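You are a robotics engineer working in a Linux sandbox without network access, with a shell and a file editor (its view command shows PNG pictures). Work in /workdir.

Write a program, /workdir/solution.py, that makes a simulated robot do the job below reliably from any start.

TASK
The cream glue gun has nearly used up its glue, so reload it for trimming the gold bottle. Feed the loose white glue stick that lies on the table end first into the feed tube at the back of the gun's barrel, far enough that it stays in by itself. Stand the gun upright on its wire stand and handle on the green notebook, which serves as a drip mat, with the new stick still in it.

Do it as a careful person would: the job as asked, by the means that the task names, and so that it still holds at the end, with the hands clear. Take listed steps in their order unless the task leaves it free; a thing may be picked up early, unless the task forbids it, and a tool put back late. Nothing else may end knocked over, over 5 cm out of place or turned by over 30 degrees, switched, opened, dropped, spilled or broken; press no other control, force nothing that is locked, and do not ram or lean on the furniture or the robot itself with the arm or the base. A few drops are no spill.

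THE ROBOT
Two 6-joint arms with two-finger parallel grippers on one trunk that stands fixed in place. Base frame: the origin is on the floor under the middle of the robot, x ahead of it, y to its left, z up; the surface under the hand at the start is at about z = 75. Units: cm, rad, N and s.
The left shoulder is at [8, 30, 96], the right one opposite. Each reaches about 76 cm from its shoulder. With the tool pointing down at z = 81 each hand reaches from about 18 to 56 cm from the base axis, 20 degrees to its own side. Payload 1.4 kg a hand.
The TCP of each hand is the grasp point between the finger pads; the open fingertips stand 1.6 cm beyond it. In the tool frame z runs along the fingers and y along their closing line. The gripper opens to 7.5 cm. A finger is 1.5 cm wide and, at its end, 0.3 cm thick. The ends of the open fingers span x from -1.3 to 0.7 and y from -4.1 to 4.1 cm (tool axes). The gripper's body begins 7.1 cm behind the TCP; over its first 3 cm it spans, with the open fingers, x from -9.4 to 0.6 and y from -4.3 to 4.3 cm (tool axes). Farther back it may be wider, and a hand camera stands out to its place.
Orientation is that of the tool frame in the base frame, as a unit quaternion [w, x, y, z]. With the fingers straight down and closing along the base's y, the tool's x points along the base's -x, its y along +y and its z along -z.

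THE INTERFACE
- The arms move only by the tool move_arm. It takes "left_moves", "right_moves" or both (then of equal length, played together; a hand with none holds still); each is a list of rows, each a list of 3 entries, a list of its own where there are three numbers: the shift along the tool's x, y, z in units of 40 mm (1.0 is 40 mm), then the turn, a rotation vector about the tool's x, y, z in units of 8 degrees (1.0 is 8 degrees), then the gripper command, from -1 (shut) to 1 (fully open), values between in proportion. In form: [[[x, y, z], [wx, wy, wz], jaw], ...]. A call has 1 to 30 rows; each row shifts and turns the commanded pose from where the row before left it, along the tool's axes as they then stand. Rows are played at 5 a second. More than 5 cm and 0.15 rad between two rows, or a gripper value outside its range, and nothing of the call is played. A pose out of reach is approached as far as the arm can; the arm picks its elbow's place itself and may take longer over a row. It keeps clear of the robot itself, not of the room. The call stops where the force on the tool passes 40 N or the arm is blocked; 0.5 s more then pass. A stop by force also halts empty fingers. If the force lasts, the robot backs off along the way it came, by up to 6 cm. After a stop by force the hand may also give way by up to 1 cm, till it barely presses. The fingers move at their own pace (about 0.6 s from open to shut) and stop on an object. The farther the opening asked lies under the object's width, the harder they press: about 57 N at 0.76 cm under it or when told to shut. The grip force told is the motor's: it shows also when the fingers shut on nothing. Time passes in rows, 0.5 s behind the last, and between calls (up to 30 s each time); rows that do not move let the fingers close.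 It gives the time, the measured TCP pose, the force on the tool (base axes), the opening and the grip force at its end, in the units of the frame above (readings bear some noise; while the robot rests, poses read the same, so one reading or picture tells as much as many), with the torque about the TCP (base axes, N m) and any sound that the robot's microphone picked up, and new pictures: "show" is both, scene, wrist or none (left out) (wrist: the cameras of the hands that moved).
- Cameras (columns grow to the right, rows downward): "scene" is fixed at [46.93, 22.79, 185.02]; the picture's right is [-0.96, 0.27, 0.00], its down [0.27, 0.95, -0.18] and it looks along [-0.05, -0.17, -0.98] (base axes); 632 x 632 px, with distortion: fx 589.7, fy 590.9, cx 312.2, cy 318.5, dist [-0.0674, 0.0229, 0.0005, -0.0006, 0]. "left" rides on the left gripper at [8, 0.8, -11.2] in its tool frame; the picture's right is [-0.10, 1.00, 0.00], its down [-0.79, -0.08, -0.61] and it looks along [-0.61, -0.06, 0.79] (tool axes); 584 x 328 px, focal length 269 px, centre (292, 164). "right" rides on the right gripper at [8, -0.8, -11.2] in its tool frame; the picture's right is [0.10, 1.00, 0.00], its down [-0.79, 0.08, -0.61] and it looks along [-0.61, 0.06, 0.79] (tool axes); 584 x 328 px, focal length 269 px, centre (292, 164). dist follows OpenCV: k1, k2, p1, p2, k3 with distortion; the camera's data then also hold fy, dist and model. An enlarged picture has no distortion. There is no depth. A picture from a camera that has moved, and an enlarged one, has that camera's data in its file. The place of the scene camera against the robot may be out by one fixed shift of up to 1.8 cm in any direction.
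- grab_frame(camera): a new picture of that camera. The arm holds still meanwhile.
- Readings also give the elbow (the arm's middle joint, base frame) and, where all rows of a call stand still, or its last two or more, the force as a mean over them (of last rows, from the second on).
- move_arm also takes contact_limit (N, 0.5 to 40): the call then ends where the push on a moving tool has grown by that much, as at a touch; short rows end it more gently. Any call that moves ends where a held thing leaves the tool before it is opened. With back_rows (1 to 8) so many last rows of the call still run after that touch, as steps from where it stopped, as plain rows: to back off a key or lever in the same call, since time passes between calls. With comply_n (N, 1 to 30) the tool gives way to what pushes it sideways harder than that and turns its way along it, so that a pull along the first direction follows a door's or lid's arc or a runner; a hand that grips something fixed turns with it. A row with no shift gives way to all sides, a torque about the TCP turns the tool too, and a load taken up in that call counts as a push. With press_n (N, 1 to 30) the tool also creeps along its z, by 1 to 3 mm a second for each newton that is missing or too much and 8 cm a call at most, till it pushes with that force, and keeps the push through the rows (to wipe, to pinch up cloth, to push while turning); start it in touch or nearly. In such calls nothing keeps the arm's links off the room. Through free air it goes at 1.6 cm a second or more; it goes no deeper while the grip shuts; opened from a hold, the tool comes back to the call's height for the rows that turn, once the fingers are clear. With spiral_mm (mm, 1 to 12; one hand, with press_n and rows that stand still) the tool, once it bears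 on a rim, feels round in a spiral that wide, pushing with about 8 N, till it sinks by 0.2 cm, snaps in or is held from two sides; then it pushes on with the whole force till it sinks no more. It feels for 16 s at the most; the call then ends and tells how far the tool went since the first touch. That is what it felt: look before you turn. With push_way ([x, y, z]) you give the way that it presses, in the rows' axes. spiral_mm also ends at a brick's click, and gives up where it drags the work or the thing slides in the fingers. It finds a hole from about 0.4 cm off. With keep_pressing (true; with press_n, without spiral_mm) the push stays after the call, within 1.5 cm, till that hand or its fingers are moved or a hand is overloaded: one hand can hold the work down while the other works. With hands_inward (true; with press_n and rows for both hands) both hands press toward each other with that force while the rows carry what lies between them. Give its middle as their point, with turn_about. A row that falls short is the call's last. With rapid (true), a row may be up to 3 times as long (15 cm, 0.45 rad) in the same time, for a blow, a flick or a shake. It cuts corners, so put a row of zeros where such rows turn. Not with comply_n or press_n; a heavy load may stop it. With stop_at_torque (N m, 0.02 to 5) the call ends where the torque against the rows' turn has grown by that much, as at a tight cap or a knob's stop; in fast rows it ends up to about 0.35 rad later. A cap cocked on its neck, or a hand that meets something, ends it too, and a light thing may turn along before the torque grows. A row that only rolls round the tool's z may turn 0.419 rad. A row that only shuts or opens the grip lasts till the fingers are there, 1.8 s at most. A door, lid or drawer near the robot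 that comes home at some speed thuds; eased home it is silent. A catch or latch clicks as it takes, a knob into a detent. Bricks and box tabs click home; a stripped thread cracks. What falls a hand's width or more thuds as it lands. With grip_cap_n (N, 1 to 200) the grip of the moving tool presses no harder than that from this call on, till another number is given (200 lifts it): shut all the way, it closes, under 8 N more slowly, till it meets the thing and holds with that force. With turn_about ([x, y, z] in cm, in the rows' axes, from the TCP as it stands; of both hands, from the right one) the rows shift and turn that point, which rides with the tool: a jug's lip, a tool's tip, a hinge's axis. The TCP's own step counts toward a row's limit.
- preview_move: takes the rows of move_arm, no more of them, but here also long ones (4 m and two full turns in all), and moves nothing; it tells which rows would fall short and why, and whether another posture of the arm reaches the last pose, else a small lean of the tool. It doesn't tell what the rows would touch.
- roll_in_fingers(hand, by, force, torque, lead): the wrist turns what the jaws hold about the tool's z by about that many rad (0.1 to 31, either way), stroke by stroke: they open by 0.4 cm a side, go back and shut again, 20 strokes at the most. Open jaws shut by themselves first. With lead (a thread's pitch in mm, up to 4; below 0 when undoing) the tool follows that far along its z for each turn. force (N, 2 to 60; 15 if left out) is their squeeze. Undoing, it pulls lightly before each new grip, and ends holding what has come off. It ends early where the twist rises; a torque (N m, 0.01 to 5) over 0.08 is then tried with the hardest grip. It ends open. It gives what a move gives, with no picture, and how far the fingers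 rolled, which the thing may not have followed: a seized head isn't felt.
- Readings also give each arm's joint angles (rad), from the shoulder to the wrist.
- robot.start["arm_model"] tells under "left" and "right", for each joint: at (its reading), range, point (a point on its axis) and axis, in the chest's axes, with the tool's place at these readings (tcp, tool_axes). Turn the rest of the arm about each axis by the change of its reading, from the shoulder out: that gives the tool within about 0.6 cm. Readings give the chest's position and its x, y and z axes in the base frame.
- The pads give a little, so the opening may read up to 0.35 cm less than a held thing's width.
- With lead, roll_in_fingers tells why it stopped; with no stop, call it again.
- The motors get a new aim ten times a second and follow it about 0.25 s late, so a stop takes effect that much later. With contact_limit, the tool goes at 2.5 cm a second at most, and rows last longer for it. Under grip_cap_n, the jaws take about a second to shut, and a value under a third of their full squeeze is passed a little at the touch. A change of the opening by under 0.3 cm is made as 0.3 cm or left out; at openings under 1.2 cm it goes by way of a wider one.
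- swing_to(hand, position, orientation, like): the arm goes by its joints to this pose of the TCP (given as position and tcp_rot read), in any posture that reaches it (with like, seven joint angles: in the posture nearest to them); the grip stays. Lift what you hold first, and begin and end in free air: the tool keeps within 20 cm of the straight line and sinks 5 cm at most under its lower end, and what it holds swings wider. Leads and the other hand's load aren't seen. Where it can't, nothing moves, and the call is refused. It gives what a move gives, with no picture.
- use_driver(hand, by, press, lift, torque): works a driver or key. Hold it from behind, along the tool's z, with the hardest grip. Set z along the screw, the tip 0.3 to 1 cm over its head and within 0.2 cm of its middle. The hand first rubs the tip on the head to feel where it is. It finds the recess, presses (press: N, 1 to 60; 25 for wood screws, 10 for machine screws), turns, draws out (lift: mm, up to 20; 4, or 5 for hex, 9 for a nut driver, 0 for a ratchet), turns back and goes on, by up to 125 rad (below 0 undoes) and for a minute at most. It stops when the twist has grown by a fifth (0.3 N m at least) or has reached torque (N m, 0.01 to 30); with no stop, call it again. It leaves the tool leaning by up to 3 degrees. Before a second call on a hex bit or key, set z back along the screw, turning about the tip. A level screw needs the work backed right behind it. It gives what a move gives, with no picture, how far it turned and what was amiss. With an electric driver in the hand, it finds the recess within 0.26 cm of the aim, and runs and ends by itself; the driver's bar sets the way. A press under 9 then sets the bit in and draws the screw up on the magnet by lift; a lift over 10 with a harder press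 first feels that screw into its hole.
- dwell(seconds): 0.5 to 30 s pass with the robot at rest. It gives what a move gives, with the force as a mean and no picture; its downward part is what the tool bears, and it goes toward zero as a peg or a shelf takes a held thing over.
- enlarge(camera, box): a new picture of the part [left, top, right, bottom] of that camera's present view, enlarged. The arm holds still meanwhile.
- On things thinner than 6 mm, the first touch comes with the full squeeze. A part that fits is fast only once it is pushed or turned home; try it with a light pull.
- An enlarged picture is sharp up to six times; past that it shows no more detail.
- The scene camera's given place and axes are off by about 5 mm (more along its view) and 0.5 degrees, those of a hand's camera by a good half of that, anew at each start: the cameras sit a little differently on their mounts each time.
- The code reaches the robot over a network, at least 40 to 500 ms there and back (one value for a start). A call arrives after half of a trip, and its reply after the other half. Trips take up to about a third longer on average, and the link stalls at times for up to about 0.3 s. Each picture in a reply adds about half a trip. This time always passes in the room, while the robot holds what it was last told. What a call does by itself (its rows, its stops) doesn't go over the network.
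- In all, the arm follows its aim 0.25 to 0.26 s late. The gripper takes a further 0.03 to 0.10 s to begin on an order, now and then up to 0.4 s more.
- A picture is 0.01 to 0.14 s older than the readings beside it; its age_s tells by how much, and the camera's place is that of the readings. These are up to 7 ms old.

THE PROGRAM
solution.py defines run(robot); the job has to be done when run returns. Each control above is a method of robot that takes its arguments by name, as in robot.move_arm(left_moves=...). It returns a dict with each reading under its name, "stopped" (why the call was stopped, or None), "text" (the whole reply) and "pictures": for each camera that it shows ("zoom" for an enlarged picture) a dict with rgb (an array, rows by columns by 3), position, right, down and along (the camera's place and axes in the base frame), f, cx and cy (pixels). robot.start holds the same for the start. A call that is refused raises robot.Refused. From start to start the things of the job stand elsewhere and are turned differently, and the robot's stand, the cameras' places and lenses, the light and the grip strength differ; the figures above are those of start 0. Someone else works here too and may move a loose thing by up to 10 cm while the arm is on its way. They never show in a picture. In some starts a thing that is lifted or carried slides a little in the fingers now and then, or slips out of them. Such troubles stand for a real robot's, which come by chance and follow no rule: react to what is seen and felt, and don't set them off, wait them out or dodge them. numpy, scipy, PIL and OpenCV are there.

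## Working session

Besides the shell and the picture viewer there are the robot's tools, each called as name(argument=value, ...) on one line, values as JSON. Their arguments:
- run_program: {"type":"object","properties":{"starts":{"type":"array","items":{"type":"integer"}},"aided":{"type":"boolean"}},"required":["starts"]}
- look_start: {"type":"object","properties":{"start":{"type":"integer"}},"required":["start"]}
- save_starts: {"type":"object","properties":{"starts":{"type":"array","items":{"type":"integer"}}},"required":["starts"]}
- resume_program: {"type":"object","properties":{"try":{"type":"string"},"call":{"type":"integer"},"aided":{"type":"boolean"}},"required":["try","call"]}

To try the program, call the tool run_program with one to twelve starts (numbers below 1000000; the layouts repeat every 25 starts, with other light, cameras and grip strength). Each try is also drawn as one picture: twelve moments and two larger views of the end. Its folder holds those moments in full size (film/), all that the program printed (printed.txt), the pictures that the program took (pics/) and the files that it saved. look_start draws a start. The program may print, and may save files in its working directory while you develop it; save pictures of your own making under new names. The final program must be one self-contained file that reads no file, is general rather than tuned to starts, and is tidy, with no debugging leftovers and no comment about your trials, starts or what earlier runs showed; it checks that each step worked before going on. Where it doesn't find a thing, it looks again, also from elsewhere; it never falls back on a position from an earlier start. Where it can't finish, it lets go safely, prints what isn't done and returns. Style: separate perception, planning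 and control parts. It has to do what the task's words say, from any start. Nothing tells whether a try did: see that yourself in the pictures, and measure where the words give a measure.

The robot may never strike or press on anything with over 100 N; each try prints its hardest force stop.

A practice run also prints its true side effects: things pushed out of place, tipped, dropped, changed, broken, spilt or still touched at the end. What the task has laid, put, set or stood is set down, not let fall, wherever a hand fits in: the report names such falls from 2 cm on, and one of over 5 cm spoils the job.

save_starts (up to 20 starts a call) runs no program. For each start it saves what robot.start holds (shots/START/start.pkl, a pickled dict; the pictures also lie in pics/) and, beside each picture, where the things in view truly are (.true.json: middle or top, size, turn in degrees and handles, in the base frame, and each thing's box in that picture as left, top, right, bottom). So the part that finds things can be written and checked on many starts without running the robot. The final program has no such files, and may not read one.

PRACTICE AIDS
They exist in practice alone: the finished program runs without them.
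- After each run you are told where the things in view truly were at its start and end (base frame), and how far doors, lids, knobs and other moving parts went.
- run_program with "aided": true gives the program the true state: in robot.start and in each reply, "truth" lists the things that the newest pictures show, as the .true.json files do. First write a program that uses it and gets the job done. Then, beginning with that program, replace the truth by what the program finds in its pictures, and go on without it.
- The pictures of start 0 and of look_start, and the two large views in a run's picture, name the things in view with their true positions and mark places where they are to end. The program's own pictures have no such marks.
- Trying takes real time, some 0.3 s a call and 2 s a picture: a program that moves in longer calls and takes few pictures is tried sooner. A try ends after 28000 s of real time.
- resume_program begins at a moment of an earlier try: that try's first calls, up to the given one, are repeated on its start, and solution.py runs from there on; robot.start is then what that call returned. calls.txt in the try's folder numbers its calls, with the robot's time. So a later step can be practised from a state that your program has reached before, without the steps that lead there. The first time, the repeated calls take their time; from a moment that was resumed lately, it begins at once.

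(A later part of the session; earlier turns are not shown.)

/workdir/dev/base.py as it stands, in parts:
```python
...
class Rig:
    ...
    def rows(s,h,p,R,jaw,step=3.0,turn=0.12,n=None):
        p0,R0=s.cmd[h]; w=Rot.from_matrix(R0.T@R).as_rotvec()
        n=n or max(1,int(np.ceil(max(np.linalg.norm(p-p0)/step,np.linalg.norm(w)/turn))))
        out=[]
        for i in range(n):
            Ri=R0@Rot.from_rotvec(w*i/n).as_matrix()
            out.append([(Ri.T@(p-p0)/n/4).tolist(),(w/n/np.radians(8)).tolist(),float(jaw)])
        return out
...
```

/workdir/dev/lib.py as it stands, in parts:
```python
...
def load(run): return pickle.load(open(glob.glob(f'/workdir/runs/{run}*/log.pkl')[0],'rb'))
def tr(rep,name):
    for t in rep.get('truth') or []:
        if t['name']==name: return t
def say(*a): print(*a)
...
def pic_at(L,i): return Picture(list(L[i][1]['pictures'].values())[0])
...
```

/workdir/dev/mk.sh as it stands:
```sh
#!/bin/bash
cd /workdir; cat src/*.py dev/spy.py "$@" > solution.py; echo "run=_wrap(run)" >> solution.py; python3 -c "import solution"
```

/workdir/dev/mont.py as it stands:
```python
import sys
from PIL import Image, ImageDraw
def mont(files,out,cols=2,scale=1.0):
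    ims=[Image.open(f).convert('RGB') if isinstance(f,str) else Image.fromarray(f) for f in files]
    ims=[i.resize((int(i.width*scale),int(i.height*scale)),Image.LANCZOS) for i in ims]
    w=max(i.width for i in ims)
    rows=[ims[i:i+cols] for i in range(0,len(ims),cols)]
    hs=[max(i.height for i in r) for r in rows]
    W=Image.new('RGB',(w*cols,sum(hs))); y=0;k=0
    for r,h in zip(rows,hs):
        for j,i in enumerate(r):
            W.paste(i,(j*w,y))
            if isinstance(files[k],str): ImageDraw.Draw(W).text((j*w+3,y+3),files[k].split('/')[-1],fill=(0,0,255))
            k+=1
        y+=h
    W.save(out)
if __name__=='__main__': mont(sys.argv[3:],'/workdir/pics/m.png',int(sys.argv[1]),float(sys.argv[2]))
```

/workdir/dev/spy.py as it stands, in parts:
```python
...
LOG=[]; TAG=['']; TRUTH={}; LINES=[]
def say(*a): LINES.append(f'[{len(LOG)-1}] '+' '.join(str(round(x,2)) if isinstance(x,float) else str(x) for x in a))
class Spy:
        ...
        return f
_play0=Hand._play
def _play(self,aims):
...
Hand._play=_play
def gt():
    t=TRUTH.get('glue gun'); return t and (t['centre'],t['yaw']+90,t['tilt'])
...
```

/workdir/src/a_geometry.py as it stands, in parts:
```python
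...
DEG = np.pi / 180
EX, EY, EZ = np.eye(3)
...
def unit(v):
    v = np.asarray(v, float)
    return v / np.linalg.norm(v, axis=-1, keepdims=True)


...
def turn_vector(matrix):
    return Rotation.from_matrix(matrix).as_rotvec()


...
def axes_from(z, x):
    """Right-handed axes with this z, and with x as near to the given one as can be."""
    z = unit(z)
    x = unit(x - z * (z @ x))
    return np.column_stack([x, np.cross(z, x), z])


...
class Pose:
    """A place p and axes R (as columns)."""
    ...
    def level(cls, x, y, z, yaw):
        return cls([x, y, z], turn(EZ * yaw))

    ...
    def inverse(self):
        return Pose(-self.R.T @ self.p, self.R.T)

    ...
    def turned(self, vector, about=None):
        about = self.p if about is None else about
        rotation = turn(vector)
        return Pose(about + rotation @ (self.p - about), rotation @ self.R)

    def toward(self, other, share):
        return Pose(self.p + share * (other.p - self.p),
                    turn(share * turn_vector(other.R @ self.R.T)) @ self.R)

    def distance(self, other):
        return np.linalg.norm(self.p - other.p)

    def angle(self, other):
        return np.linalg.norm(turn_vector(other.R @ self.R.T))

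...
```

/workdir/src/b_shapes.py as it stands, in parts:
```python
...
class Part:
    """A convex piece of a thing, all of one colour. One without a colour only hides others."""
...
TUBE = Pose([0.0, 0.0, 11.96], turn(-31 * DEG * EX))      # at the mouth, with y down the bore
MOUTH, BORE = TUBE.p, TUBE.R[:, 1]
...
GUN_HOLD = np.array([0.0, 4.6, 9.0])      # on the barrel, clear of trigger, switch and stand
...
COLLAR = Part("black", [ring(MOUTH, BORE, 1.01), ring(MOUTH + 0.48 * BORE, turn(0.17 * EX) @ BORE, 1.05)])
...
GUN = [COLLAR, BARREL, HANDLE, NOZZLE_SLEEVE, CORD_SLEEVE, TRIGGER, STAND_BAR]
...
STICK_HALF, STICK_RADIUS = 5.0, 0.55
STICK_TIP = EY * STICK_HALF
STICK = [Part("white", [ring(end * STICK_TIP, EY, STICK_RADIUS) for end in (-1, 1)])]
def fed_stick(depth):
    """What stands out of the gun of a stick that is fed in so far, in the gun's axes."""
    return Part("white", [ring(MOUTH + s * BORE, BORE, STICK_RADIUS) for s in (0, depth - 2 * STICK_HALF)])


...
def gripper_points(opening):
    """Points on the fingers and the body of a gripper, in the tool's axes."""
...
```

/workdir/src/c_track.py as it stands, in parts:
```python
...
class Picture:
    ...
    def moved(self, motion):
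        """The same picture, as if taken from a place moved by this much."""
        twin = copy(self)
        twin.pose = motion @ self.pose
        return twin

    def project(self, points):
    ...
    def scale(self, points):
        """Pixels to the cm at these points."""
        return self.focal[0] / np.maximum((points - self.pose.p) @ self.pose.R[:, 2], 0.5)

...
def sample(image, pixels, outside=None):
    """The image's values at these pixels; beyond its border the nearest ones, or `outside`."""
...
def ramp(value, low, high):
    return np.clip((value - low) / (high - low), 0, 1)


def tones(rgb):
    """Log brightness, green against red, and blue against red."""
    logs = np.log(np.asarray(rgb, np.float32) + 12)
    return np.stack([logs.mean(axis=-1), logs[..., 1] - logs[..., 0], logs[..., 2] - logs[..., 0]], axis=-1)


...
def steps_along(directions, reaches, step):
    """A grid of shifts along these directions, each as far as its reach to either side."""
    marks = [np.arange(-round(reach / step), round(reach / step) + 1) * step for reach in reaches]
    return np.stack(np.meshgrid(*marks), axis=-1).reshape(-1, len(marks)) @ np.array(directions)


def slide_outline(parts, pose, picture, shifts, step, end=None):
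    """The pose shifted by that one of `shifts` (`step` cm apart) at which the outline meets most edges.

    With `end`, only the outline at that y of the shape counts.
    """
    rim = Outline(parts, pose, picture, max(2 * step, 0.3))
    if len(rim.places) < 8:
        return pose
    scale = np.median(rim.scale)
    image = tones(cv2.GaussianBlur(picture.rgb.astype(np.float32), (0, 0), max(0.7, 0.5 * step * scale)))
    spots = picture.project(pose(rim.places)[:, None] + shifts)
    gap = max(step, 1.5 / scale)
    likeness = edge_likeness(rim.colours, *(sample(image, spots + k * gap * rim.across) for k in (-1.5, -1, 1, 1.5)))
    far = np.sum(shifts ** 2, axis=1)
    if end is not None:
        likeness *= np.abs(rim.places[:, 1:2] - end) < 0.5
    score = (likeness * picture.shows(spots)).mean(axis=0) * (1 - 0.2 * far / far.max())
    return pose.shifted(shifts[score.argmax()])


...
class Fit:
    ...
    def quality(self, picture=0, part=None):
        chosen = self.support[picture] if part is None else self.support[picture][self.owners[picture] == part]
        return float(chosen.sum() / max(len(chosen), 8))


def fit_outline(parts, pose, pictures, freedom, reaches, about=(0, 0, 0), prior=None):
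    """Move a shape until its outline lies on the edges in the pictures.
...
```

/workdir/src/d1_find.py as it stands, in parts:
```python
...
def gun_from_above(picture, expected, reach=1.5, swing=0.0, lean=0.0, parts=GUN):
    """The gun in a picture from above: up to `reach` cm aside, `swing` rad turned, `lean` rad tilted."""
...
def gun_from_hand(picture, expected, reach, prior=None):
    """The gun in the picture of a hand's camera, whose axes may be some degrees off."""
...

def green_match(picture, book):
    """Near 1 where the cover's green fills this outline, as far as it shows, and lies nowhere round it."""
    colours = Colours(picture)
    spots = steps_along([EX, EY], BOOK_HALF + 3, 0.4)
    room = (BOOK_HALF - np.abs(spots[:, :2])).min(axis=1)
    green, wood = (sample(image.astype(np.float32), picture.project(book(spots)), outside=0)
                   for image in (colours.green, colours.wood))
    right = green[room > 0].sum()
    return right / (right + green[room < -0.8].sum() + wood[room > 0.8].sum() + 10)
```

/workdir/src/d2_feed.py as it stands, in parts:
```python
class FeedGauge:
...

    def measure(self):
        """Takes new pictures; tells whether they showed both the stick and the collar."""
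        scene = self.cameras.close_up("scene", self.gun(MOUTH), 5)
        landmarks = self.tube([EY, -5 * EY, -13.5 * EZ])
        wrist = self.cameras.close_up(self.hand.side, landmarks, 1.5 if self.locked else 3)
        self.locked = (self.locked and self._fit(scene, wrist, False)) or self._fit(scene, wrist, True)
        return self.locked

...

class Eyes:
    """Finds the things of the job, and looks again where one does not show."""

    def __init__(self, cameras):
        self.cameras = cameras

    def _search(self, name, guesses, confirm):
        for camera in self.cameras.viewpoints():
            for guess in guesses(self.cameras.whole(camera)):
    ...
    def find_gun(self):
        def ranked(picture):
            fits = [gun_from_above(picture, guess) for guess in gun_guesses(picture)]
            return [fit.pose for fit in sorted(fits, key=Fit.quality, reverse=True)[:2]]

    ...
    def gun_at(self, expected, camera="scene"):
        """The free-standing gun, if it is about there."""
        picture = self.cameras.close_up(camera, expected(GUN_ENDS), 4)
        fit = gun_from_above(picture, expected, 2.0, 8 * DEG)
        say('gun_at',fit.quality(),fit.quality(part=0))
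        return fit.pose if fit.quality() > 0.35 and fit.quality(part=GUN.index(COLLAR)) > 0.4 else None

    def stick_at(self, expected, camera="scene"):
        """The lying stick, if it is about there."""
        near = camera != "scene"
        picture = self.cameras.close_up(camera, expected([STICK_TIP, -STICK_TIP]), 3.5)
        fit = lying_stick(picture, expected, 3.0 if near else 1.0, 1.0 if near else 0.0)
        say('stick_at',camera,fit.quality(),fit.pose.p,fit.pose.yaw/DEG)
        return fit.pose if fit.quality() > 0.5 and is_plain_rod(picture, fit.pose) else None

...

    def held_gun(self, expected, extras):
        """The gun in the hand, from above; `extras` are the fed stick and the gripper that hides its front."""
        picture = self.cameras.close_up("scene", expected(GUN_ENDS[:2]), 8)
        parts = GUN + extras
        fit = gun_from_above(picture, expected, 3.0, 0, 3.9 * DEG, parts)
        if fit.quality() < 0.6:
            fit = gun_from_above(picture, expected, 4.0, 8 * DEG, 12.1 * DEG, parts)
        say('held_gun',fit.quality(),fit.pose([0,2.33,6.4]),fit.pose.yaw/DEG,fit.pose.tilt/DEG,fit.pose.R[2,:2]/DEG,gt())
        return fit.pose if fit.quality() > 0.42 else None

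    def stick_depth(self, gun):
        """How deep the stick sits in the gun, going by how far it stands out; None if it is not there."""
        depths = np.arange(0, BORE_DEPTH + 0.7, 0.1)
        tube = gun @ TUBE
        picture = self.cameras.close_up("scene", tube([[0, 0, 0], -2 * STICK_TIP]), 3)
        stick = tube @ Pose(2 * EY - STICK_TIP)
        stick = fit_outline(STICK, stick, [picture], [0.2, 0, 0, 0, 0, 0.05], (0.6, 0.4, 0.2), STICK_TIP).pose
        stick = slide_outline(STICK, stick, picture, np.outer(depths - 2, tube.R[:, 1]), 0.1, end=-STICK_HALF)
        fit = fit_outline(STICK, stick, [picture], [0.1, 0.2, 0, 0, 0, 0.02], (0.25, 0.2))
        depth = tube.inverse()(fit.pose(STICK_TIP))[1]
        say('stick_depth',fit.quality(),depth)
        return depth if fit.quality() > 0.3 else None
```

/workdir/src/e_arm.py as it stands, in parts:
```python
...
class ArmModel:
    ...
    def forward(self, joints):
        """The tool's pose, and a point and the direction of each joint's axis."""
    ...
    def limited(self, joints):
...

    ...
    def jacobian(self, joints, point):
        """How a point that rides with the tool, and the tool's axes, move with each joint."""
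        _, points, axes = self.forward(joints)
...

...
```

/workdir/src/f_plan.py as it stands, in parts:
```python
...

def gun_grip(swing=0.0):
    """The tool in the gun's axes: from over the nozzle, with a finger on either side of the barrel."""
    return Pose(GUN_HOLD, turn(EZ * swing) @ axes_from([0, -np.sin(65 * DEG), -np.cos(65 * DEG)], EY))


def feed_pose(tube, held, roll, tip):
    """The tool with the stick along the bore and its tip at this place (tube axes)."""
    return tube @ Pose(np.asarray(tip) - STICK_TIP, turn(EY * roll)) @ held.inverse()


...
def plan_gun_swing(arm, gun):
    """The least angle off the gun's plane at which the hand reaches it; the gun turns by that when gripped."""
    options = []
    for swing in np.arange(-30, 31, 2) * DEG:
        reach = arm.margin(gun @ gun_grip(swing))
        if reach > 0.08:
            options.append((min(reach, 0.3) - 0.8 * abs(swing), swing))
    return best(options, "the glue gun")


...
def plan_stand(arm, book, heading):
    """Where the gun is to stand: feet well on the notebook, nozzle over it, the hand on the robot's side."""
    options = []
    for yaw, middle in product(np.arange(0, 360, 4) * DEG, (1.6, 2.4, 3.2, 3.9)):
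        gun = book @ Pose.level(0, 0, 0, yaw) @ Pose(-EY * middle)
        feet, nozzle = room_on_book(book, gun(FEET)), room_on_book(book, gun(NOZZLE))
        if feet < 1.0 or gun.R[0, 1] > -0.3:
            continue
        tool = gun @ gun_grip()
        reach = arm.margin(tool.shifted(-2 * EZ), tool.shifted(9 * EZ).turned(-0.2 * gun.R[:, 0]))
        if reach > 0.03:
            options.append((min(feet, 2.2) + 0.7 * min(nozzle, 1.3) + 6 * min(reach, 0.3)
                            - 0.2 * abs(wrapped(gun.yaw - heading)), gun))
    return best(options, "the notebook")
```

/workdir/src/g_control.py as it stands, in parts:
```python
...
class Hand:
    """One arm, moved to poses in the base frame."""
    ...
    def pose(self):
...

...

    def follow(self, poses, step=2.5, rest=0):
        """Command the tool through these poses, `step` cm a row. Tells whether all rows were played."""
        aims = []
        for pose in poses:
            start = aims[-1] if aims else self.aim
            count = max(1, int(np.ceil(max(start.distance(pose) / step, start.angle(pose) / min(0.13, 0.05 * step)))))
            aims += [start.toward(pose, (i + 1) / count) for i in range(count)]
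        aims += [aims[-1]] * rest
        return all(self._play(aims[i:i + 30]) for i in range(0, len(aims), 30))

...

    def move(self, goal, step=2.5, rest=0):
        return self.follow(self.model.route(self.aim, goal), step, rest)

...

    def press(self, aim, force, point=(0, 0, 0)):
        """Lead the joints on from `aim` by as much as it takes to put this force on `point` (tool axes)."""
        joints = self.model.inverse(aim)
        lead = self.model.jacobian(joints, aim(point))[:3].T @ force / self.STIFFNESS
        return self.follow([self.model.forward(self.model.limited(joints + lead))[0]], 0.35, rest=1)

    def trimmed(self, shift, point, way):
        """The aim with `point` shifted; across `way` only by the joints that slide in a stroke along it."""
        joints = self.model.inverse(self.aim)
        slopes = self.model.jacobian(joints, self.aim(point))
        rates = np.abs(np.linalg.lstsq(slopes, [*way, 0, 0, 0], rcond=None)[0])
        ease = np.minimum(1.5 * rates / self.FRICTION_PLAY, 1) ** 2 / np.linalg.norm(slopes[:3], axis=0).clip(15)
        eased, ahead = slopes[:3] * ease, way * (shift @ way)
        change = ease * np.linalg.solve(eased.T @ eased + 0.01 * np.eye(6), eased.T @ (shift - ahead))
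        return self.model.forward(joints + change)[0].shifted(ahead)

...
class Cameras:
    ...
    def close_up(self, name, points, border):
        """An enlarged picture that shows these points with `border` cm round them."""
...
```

View /workdir/pics/m.png

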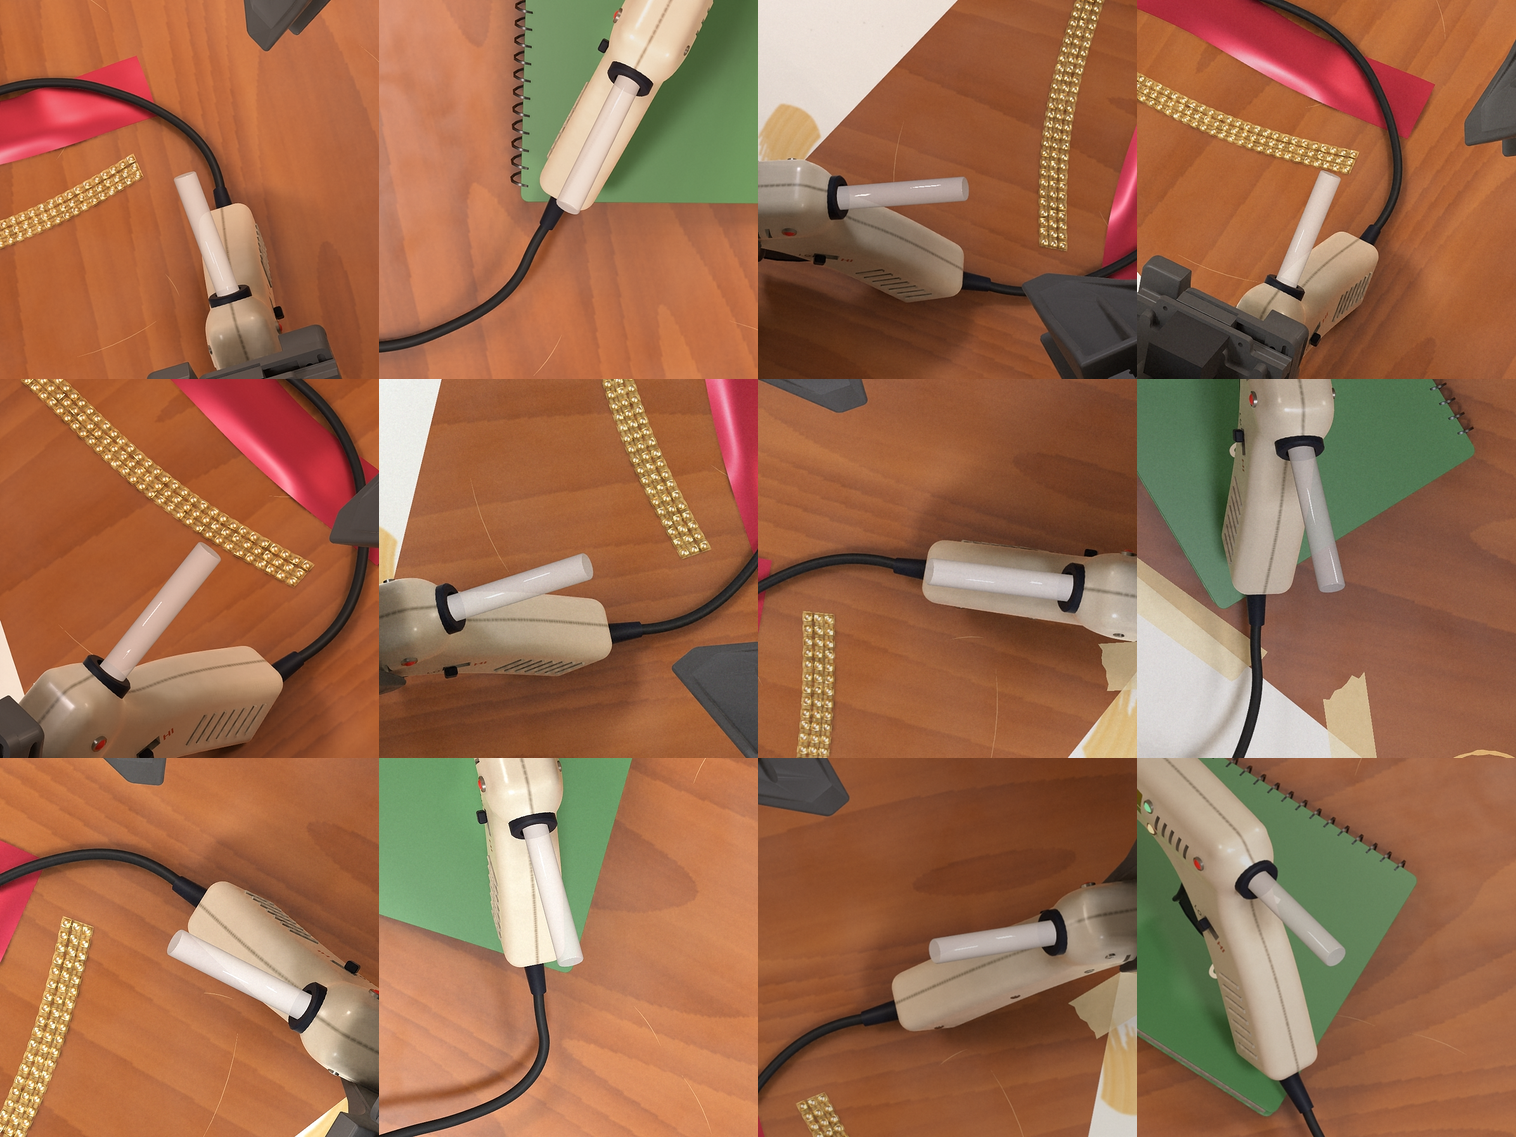

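```bash
cd /workdir/dev && cat > t34.py <<'E'
from lib import *
import re
def stick_in_tube(picture, gun):
    tube = gun @ TUBE
    lengths = np.arange(1.0, 2 * STICK_HALF, 0.05)
    image = tones(cv2.GaussianBlur(picture.rgb.astype(np.float32), (0, 0), 0.08 * picture.scale(tube.p))) * np.float32([0.25, 1, 1])
    across = unit(np.cross(tube.R[:, 1], tube.p - picture.pose.p))
    options = []
    for aside, slant in product((-0.15, 0, 0.15), np.arange(-0.1, 0.11, 0.02)):
        spine = tube(np.outer(-lengths, EY)) + np.outer(aside + slant * lengths, across)
        left, *inner, right = (sample(image, picture.project(spine + x * across)) for x in (-0.8, -0.3, 0, 0.3, 0.8))
        own = np.median(np.vstack([band[:60] for band in inner]), axis=0)
        contrast = np.minimum(np.linalg.norm(left - inner[0], axis=1), np.linalg.norm(right - inner[2], axis=1))
        uneven = np.linalg.norm(inner[0] - inner[2], axis=1)
        rod = ramp(contrast - 0.5*uneven, 0.02, 0.07) * ramp(np.linalg.norm(np.median(inner, axis=0) - own, axis=1), 0.3, 0.15)
        gain = np.cumsum(rod - 0.5)
        options.append((gain.max()+ contrast[:90].mean(), lengths[gain.argmax()], rod[:90].mean(),aside,slant,np.median(contrast[:90])))
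    return max(options)
for run in ['011_start0','011_start6','012_start1','012_start2','012_start3','012_start4','012_start5','012_start7']:
    L=load(run); log=open(f'/workdir/runs/{run}/log.txt').read()
    for i in [5]+[int(m[1]) for m in re.finditer(r'\[(\d+)\] stick_depth (.*)',log)]:
        g=tr(L[i][1],'glue gun'); gun=Pose.level(*g['centre'][:2],g['centre'][2]-6.4,(g['yaw']+90)*DEG)@Pose([0,-2.33,0])
        j=i-1 if i>5 else 5
        gun=gun_from_above(pic_at(L,j),gun,3.0).pose
        pic=pic_at(L,i)
        gun=fit_outline([COLLAR], gun, [pic], [0.3, 0.3, 0, 0, 0, 0], (0.4, 0.2)).pose
        s=tr(L[i][1],'glue stick'); tb=tr(L[i][1],'glue gun feed tube')
        r=np.array(stick_in_tube(pic,gun)); r[1]=10-r[1]
        print(run,i,r,s and round(9-np.linalg.norm(np.array(s['centre'])-tb['top']),2))
E
python3 t34.py
```

```text
011_start0 5 [-0.46  9.    0.08 -0.15  0.06  0.04] -14.87
011_start0 235 [50.92  4.    1.   -0.15 -0.02  0.29] 4.11
011_start0 268 [43.83  3.85  0.91  0.   -0.04  0.08] 4.07
011_start6 5 [-0.48  9.    0.05  0.    0.06  0.01] -14.87
011_start6 79 [51.76  3.9   1.    0.   -0.02  0.78] 4.13
012_start1 5 [-0.47  9.    0.14 -0.15  0.1   0.03] -14.87
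012_start1 92 [49.7   4.1   1.   -0.15 -0.02  0.85] 4.28
012_start2 5 [-0.48  9.    0.02 -0.15 -0.04  0.02] -14.87
012_start2 89 [52.95  3.8   1.    0.   -0.02  0.91] 3.84
012_start3 5 [0.15 9.   0.03 0.   0.1  0.03] -14.87
012_start3 84 [51.97  3.85  1.   -0.15  0.02  0.17] 3.97
012_start4 5 [-0.46  9.    0.17  0.15  0.04  0.05] -14.87
012_start4 76 [53.01  3.75  1.   -0.15  0.02  0.21] 4.01
012_start4 107 [52.63  3.8   1.   -0.15 -0.02  0.15] 4.05
012_start5 5 [-0.28  9.    0.01 -0.15 -0.08  0.03] -14.87
012_start5 82 [50.05  4.05  1.   -0.15  0.04  0.2 ] 4.19
012_start5 114 [40.15  3.95  0.88 -0.15  0.02  0.1 ] 4.18
012_start7 5 [1.23 8.8  0.05 0.   0.06 0.06] -14.87
012_start7 83 [51.21  3.95  1.    0.   -0.02  0.22] 4.25
012_start7 114 [52.56  3.8   1.   -0.15  0.02  0.26] -10210.78
```

```bash
cd /workdir && python3 - <<'E'
p='src/c_track.py'; s=open(p).read()
s=s.replace('''def slide_outline(parts, pose, picture, shifts, step, end=None):
    """The pose shifted by that one of `shifts` (`step` cm apart) at which the outline meets most edges.

    With `end`, only the outline at that y of the shape counts.
    """
''','''def slide_outline(parts, pose, picture, shifts, step):
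    """The pose shifted by that one of `shifts` (`step` cm apart) at which the outline meets most edges."""
''')
s=s.replace('''    if end is not None:
        likeness *= np.abs(rim.places[:, 1:2] - end) < 0.5
''','')
open(p,'w').write(s)

p='src/d1_find.py'; s=open(p).read()
s=s.replace('''def green_match(picture, book):''','''def depth_in_tube(picture, gun):
    """How deep the stick sits in the gun, going by how far it stands out; None if it is not there.

    It shows as a band of one hue that differs from what lies on either side.
    """
    tube = gun @ TUBE
    lengths = np.arange(1.0, 2 * STICK_HALF, 0.05)
    blurred = cv2.GaussianBlur(picture.rgb.astype(np.float32), (0, 0), 0.08 * picture.scale(tube.p))
    hues = tones(blurred) * np.float32([0.25, 1, 1])
    across = unit(np.cross(tube.R[:, 1], tube.p - picture.pose.p))

    def apart(a, b):
        return np.linalg.norm(a - b, axis=1)

    bands = []
    for aside, slant in product((-0.15, 0, 0.15), np.arange(-0.1, 0.11, 0.02)):
        spine = tube(np.outer(-lengths, EY)) + np.outer(aside + slant * lengths, across)
        left, *inner, right = (sample(hues, picture.project(spine + x * across)) for x in (-0.8, -0.3, 0, 0.3, 0.8))
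        own = np.median(inner, axis=0)
        contrast = np.minimum(apart(left, inner[0]), apart(right, inner[2])) - 0.5 * apart(inner[0], inner[2])
        bands.append(ramp(contrast, 0.02, 0.07) * ramp(apart(own, np.median(own[lengths < 4], axis=0)), 0.3, 0.15))
    band = max(bands, key=np.sum)
    end_face = 0.2      # the band seems longer by what shows of it
    depth = 2 * STICK_HALF + end_face - lengths[np.cumsum(band - 0.5).argmax()]
    say('stick_depth',band[lengths < 5.5].mean(),depth,tdepth())
    return depth if band[lengths < 5.5].mean() > 0.5 else None


def green_match(picture, book):''')
open(p,'w').write(s)

p='src/d2_feed.py'; s=open(p).read()
a=s.index('    def measure(self):'); b=s.index('class Eyes:')
s=s[:a]+'''    def measure(self, with_stick=True):
        """Takes new pictures; tells whether they showed the collar and, if asked for, the stick."""
        scene = self.cameras.close_up("scene", self.gun(MOUTH), 5)
        landmarks = self.tube([EY, -5 * EY, -13.5 * EZ])
        wrist = self.cameras.close_up(self.hand.side, landmarks, 1.5 if self.locked else 3)
        self.locked = any(self._fit_tube(scene, wrist, search)
                          and (not with_stick or self._fit_stick(scene, wrist.moved(self.skew), search))
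                          for search in ((False, True) if self.locked else (True,)))
        return self.locked

    def _fit_tube(self, scene, wrist, search):
        gun = gun_from_above(scene, self.gun, 3.0 if search else 1.2).pose
        collar = fit_outline([COLLAR], gun, [scene], [0.3, 0.3, 0, 0, 0, 0], (0.8, 0.4, 0.2))
        seen = gun_from_hand(wrist, self.skew.inverse() @ collar.pose, 3.5 if search else 1.0, collar.pose)
        near_collar = fit_outline([COLLAR], seen.pose, [wrist], [0.1] * 3 + [0] * 3, (0.2, 0.12))
        say('gauge',search,[round(q,2) for q in(seen.quality(),collar.quality(), near_collar.quality())])
        if min(seen.quality(), collar.quality(), near_collar.quality()) < 0.5:
            return False
        self.gun, self.skew = collar.pose, collar.pose @ near_collar.pose.inverse()
        return True

    def _fit_stick(self, scene, wrist, search):
        tool = self.skew @ self.hand.pose
        stick = tool @ self.held
        if search:
            stick = slide_outline(STICK, stick, wrist, steps_along(stick.R.T, [0.6, 2.0, 0.8], 0.12), 0.12)
            stick = fit_outline(STICK, stick, [wrist], [0.3, 0.3, 0.3, 0.07, 0, 0.03], (0.3, 0.2)).pose
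        sight = unit(stick(STICK_TIP) - wrist.pose.p)
        stick = slide_outline(STICK, stick, scene, steps_along([sight], [1.2 if search else 0.3], 0.06), 0.06)
        tip_shows = (self.gun.inverse()(stick(STICK_TIP)) - MOUTH) @ BORE < -0.4
        freedom = [0.3, 0.3 * tip_shows, 0.3, 0.07, 0, 0.07]
        fit = fit_outline(STICK, stick, [scene, wrist], freedom, (0.25, 0.2, 0.15), STICK_TIP)
        say('gauge stick',search,fit.quality(0), fit.quality(1))
        if min(fit.quality(0), fit.quality(1)) < 0.35:
            return False
        self.held = tool.inverse() @ fit.pose
        return True


'''+s[b:]
a=s.index('    def stick_depth(self, gun):')
s=s[:a]+'''    def stick_depth(self, gun):
        """How deep the stick sits in the gun, if it does; from now on the gun is looked for like that."""
        picture = self.cameras.close_up("scene", (gun @ TUBE)([[0, 0, 0], -2 * STICK_TIP]), 3)
        gun = fit_outline([COLLAR], gun, [picture], [0.3, 0.3, 0, 0, 0, 0], (0.4, 0.2)).pose
        depth = depth_in_tube(picture, gun)
        self.gun_shape = GUN if depth is None else GUN + [fed_stick(depth)]
        return depth


'''
s=s.replace('''        self.cameras = cameras

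    def _search''','''        self.cameras = cameras
        self.gun_shape = GUN

    def _search''')
s=s.replace("fits = [gun_from_above(picture, guess) for","fits = [gun_from_above(picture, guess, parts=self.gun_shape) for")
s=s.replace("fit = gun_from_above(picture, expected, 2.0, 8 * DEG)","fit = gun_from_above(picture, expected, 2.0, 8 * DEG, parts=self.gun_shape)")
s=s.replace('''    def held_gun(self, expected, extras):
        """The gun in the hand, from above; `extras` are the fed stick and the gripper that hides its front."""''','''    def held_gun(self, expected):
        """The gun in the hand, from above."""''')
s=s.replace("parts = GUN + extras","parts = self.gun_shape + [HOLDING_HAND]")
s=s.replace("return fit.pose if fit.quality() > 0.5 and is_plain_rod","return fit.pose if fit.quality() > 0.55 and is_plain_rod")
open(p,'w').write(s)

p='src/b_shapes.py'; s=open(p).read()
s=s.rstrip('\n')+'''

# The tool on the gun, in the gun's axes: from over the nozzle, with a finger on either side of the barrel.
GUN_GRIP = Pose(GUN_HOLD, axes_from([0, -np.sin(65 * DEG), -np.cos(65 * DEG)], EY))
HOLDING_HAND = Part(None, GUN_GRIP(gripper_points(3.6)))


'''
open(p,'w').write(s)

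p='src/f_plan.py'; s=open(p).read()
a=s.index('def gun_grip('); b=s.index('def feed_pose')
s=s[:a]+s[b:]
s=s.replace("gun_grip(swing)","GUN_GRIP.turned(EZ * swing)").replace("gun_grip()","GUN_GRIP")
open(p,'w').write(s)

p='src/g_control.py'; s=open(p).read()
a=s.index('    def follow(self'); b=s.index('    def move(self')
s=s[:a]+'''    def rows(self, aims):
        """The rows of move_arm that lead from the present aim through these."""
        jaw = float(np.clip(2 * self.opening / self.FULL_GAP - 1, -1, 1))
        changes = [a.inverse() @ b for a, b in zip([self.aim] + aims, aims)]
        return [[(c.p / 4).tolist(), (turn_vector(c.R) / (8 * DEG)).tolist(), jaw] for c in changes]

    def note(self, reading, aim):
        """Take in the reply to a move toward `aim`; after a stop the arm aims at where it is."""
        self.reading = reading
        change = self.model.inverse(aim) - self.model.inverse(self.aim)
        self.last_way = np.where(np.abs(change) > 0.002, np.sign(change), self.last_way)
        played = not reading["stopped"] and "out of reach" not in reading["text"]
        self.aim = aim if played else self.pose
        return played

    def follow(self, poses, step=2.5, rest=0, helper=None):
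        """Command the tool through these poses, `step` cm a row. Tells whether all rows were played.

        `helper` is the other hand with a pose that it is to go to meanwhile.
        """
        aims = []
        for pose in poses:
            start = aims[-1] if aims else self.aim
            count = max(1, int(np.ceil(max(start.distance(pose) / step, start.angle(pose) / min(0.13, 0.05 * step)))))
            aims += [start.toward(pose, (i + 1) / count) for i in range(count)]
        ways = {self: aims}
        if helper is not None:
            other, goal = helper
            ways[other] = [other.aim.toward(goal, (i + 1) / len(aims)) for i in range(len(aims))]
        for first in range(0, len(aims) + rest, 30):
            legs = {hand: (way + way[-1:] * rest)[first:first + 30] for hand, way in ways.items()}
            reading = self.robot.move_arm(**{hand.side + "_moves": hand.rows(leg) for hand, leg in legs.items()})
            if not all([hand.note(reading, leg[-1]) for hand, leg in legs.items()]):
                return False
        return True

'''+s[b:]
a=s.index('    def press(self'); b=s.index('    def trimmed(self')
s=s[:a]+'''    def pressing(self, aim, force, point=(0, 0, 0)):
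        """`aim` with the joints led on by as much as it takes to put this force on `point` (tool axes)."""
        joints = self.model.inverse(aim)
        lead = self.model.jacobian(joints, aim(point))[:3].T @ force / self.STIFFNESS
        return self.model.forward(self.model.limited(joints + lead))[0]

    def press(self, aim, force, point=(0, 0, 0), helper=None):
        return self.follow([self.pressing(aim, force, point)], 0.35, rest=1, helper=helper)

'''+s[b:]
open(p,'w').write(s)

p='dev/spy.py'; s=open(p).read()
a=s.index('_play0=Hand._play'); b=s.index('def gt():')
s=s[:a]+'''_note0=Hand.note
def _note(self,reading,aim):
    ok=_note0(self,reading,aim); LOG[-1][1]['_aim_'+self.side]=(self.aim.p,self.aim.R); return ok
Hand.note=_note
def tdepth():
    s=TRUTH.get('glue stick'); tb=TRUTH.get('glue gun feed tube')
    if not s or not tb: return None
    if s['centre'][2]<0: return 9.99
    return float(9-np.linalg.norm(np.array(s['centre'])-np.array(tb['top'])))
_print=print
def print(*a): _print(*a); say('PRINT',*a)
'''+s[b:]
s=s.replace("isinstance(x,float) else","isinstance(x,(float,np.floating)) else").replace("str(round(x,2))","str(round(float(x),2))")
open(p,'w').write(s)
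E
echo "def tdepth(): return None
def gt(): return None" >> dev/lib.py
grep -h "held_gun\|lower\|stand\|book_at" runs/012_start[457]/log.txt | cut -c1-140
```

```text
[16] held_gun 0.82 [61.57 -6.84 81.4 ] 0.24 0.15 [-0.12  0.09] ([62.0, -7.3, 81.4], 0.0, 0)
[19] held_gun 0.84 [61.61 -7.03 81.41] 4.97 6.18 [-6.13  0.62] ([62.0, -7.4, 81.5], 5.0, 6)
[21] held_gun 0.81 [61.   -7.02 81.46] 5.34 0.88 [-0.86  0.15] ([61.5, -7.4, 81.4], 5.0, 1)
[36] held_gun 0.81 [60.94 -7.04 81.44] 5.65 0.86 [-0.85  0.12] ([61.4, -7.5, 81.4], 5.0, 0)
[75] held_gun 0.73 [60.87 -7.07 81.46] 6.02 0.49 [-0.48  0.09] ([61.4, -7.5, 81.4], 5.0, 0)
[81] book_at 0.65 [64.98 28.1  76.3 ] 134.44 0.99484116
[81] stand [68.05 29.01 76.3 ] 106.44 2.26 0.76
[86] held_gun 0.77 [64.19 28.68 89.61] 104.9 6.84 [5.95 3.33] ([64.6, 27.9, 89.8], 104.0, 8)
[88] held_gun 0.78 [65.8  28.38 85.96] 107.16 0.62 [0.61 0.04] ([66.1, 27.7, 86.1], 106.0, 2)
[89] book_at 0.51 [64.98 28.09 76.3 ] 134.35 0.98988074
[90] lower [0.08 0.01 2.64] [-3.66  2.3  -1.52]
[91] lower [-0.07  0.02  1.85] [ 3.15  0.44 -0.16]
[92] lower [ 0.   -0.1   1.16] [ 8.18 -0.74  0.6 ]
[93] lower [0.06 0.11 0.57] [ 8.1  -1.29  0.18]
[94] lower [ 0.13 -0.1  -0.03] [ 5.28 -1.3   0.08]
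[95] lower [ 0.18  0.09 -0.15] [ 6.25 -1.46 -1.11]
[96] lower [ 0.24  0.12 -0.13] [ 7.08 -1.78 -2.7 ]
[97] held_gun 0.75 [66.12 28.52 82.82] 107.05 1.02 [-0.38 -0.94] ([66.5, 27.8, 82.8], 106.0, 1)
[98] book_at 0.52 [64.99 28.09 76.3 ] 134.31 0.9895176
[16] held_gun 0.85 [51.12 -7.45 81.4 ] -0.19 0.1 [0.07 0.07] ([52.0, -7.3, 81.4], 0.0, 0)
[19] held_gun 0.85 [51.2  -7.51 81.44] -3.32 0.47 [0.45 0.13] ([52.1, -7.3, 81.4], -3.0, 0)
[35] held_gun 0.88 [51.2  -7.52 81.43] -3.33 0.43 [0.42 0.11] ([52.1, -7.3, 81.4], -3.0, 0)
[81] held_gun 0.71 [51.09 -7.52 81.42] -3.66 0.12 [0.11 0.06] ([52.0, -7.3, 81.4], -3.0, 0)
[87] book_at 0.51 [41.23 24.57 76.3 ] 100.15 0.99302334
[87] stand [43.74 26.54 76.3 ] 128.15 2.26 0.76
[92] held_gun 0.71 [40.   23.56 90.72] 126.67 3.81 [3.17 2.1 ] ([40.7, 23.6, 91.0], 127.0, 4)
[96] held_gun 0.74 [41.79 25.18 85.46] 127.9 0.88 [0.85 0.21] ([42.5, 25.2, 85.7], 128.0, 1)
[97] book_at 0.54 [41.23 24.56 76.3 ] 100.07 0.9819346
[98] lower [ 0.36 -0.24  2.66] [-1.1   0.78 -0.18]
[99] lower [-0.08 -0.05  1.71] [-0.35 -0.82  1.83]
[100] lower [-0.08 -0.13  1.09] [ 0.04  3.05 -0.85]
[101] lower [-0.02 -0.03  0.39] [ 1.36  1.99 -1.08]
[102] lower [ 0.1  -0.02 -0.23] [ 0.81  2.34 -1.  ]
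[103] lower [ 0.29 -0.11 -0.3 ] [ 0.48  4.93 -5.24]
[104] held_gun 0.75 [42.22 25.   82.75] 128.24 0.17 [-0.16  0.06] ([43.0, 25.1, 82.7], 128.0, 0)
[105] book_at 0.59 [41.23 24.57 76.3 ] 100.16 0.9824084
[17] held_gun 0.85 [57.38 -6.37 81.4 ] -0.55 0.1 [ 0.04 -0.09] ([57.0, -7.3, 81.4], 0.0, 0)
[20] held_gun 0.87 [57.44 -6.39 81.43] -0.52 0.38 [-0.37 -0.06] ([57.1, -7.3, 81.4], 0.0, 0)
[35] held_gun 0.85 [57.45 -6.39 81.42] -0.38 0.41 [-0.4  -0.07] ([57.1, -7.3, 81.4], 0.0, 0)
[82] held_gun 0.72 [57.55 -6.36 81.43] -0.11 0.34 [-0.33 -0.03] ([57.2, -7.3, 81.4], 1.0, 0)
[88] book_at 0.57 [48.34 32.43 76.3 ] 131.67 0.99481344
[88] stand [51.44 33.18 76.3 ] 103.67 2.26 0.76
[93] held_gun 0.67 [47.54 31.84 89.67] 100.81 5.42 [-0.21  5.4 ] ([47.1, 30.3, 89.8], 102.0, 5)
[95] held_gun 0.64 [49.26 32.82 85.79] 103.93 0.21 [-0.2  -0.02] ([48.8, 31.3, 85.8], 105.0, 1)
[96] book_at 0.58 [48.29 32.36 76.3 ] 131.56 0.9909848
[97] lower [-0.01  0.02  2.31] [-1.22 -2.25 -0.42]
[98] lower [ 0.03 -0.05  1.56] [-2.5  -1.48  0.06]
[99] lower [-0.03 -0.04  1.  ] [-1.   -1.12 -2.96]
[100] lower [-0.04 -0.01  0.3 ] [-0.41 -0.94 -3.4 ]
[101] lower [ 0.33 -0.02  0.01] [-0.8  -1.24 -1.56]
[102] lower [ 0.38 -0.08  0.01] [ 0.93 -0.98 -2.37]
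[103] lower [ 0.38  0.11 -0.04] [ 1.83 -1.3  -3.53]
[104] held_gun 0.63 [49.69 32.59 82.87] 103.59 1.42 [-0.24 -1.4 ] ([49.2, 31.1, 82.9], 105.0, 1)
[105] book_at 0.59 [48.29 32.35 76.3 ] 131.53 0.98639923
```

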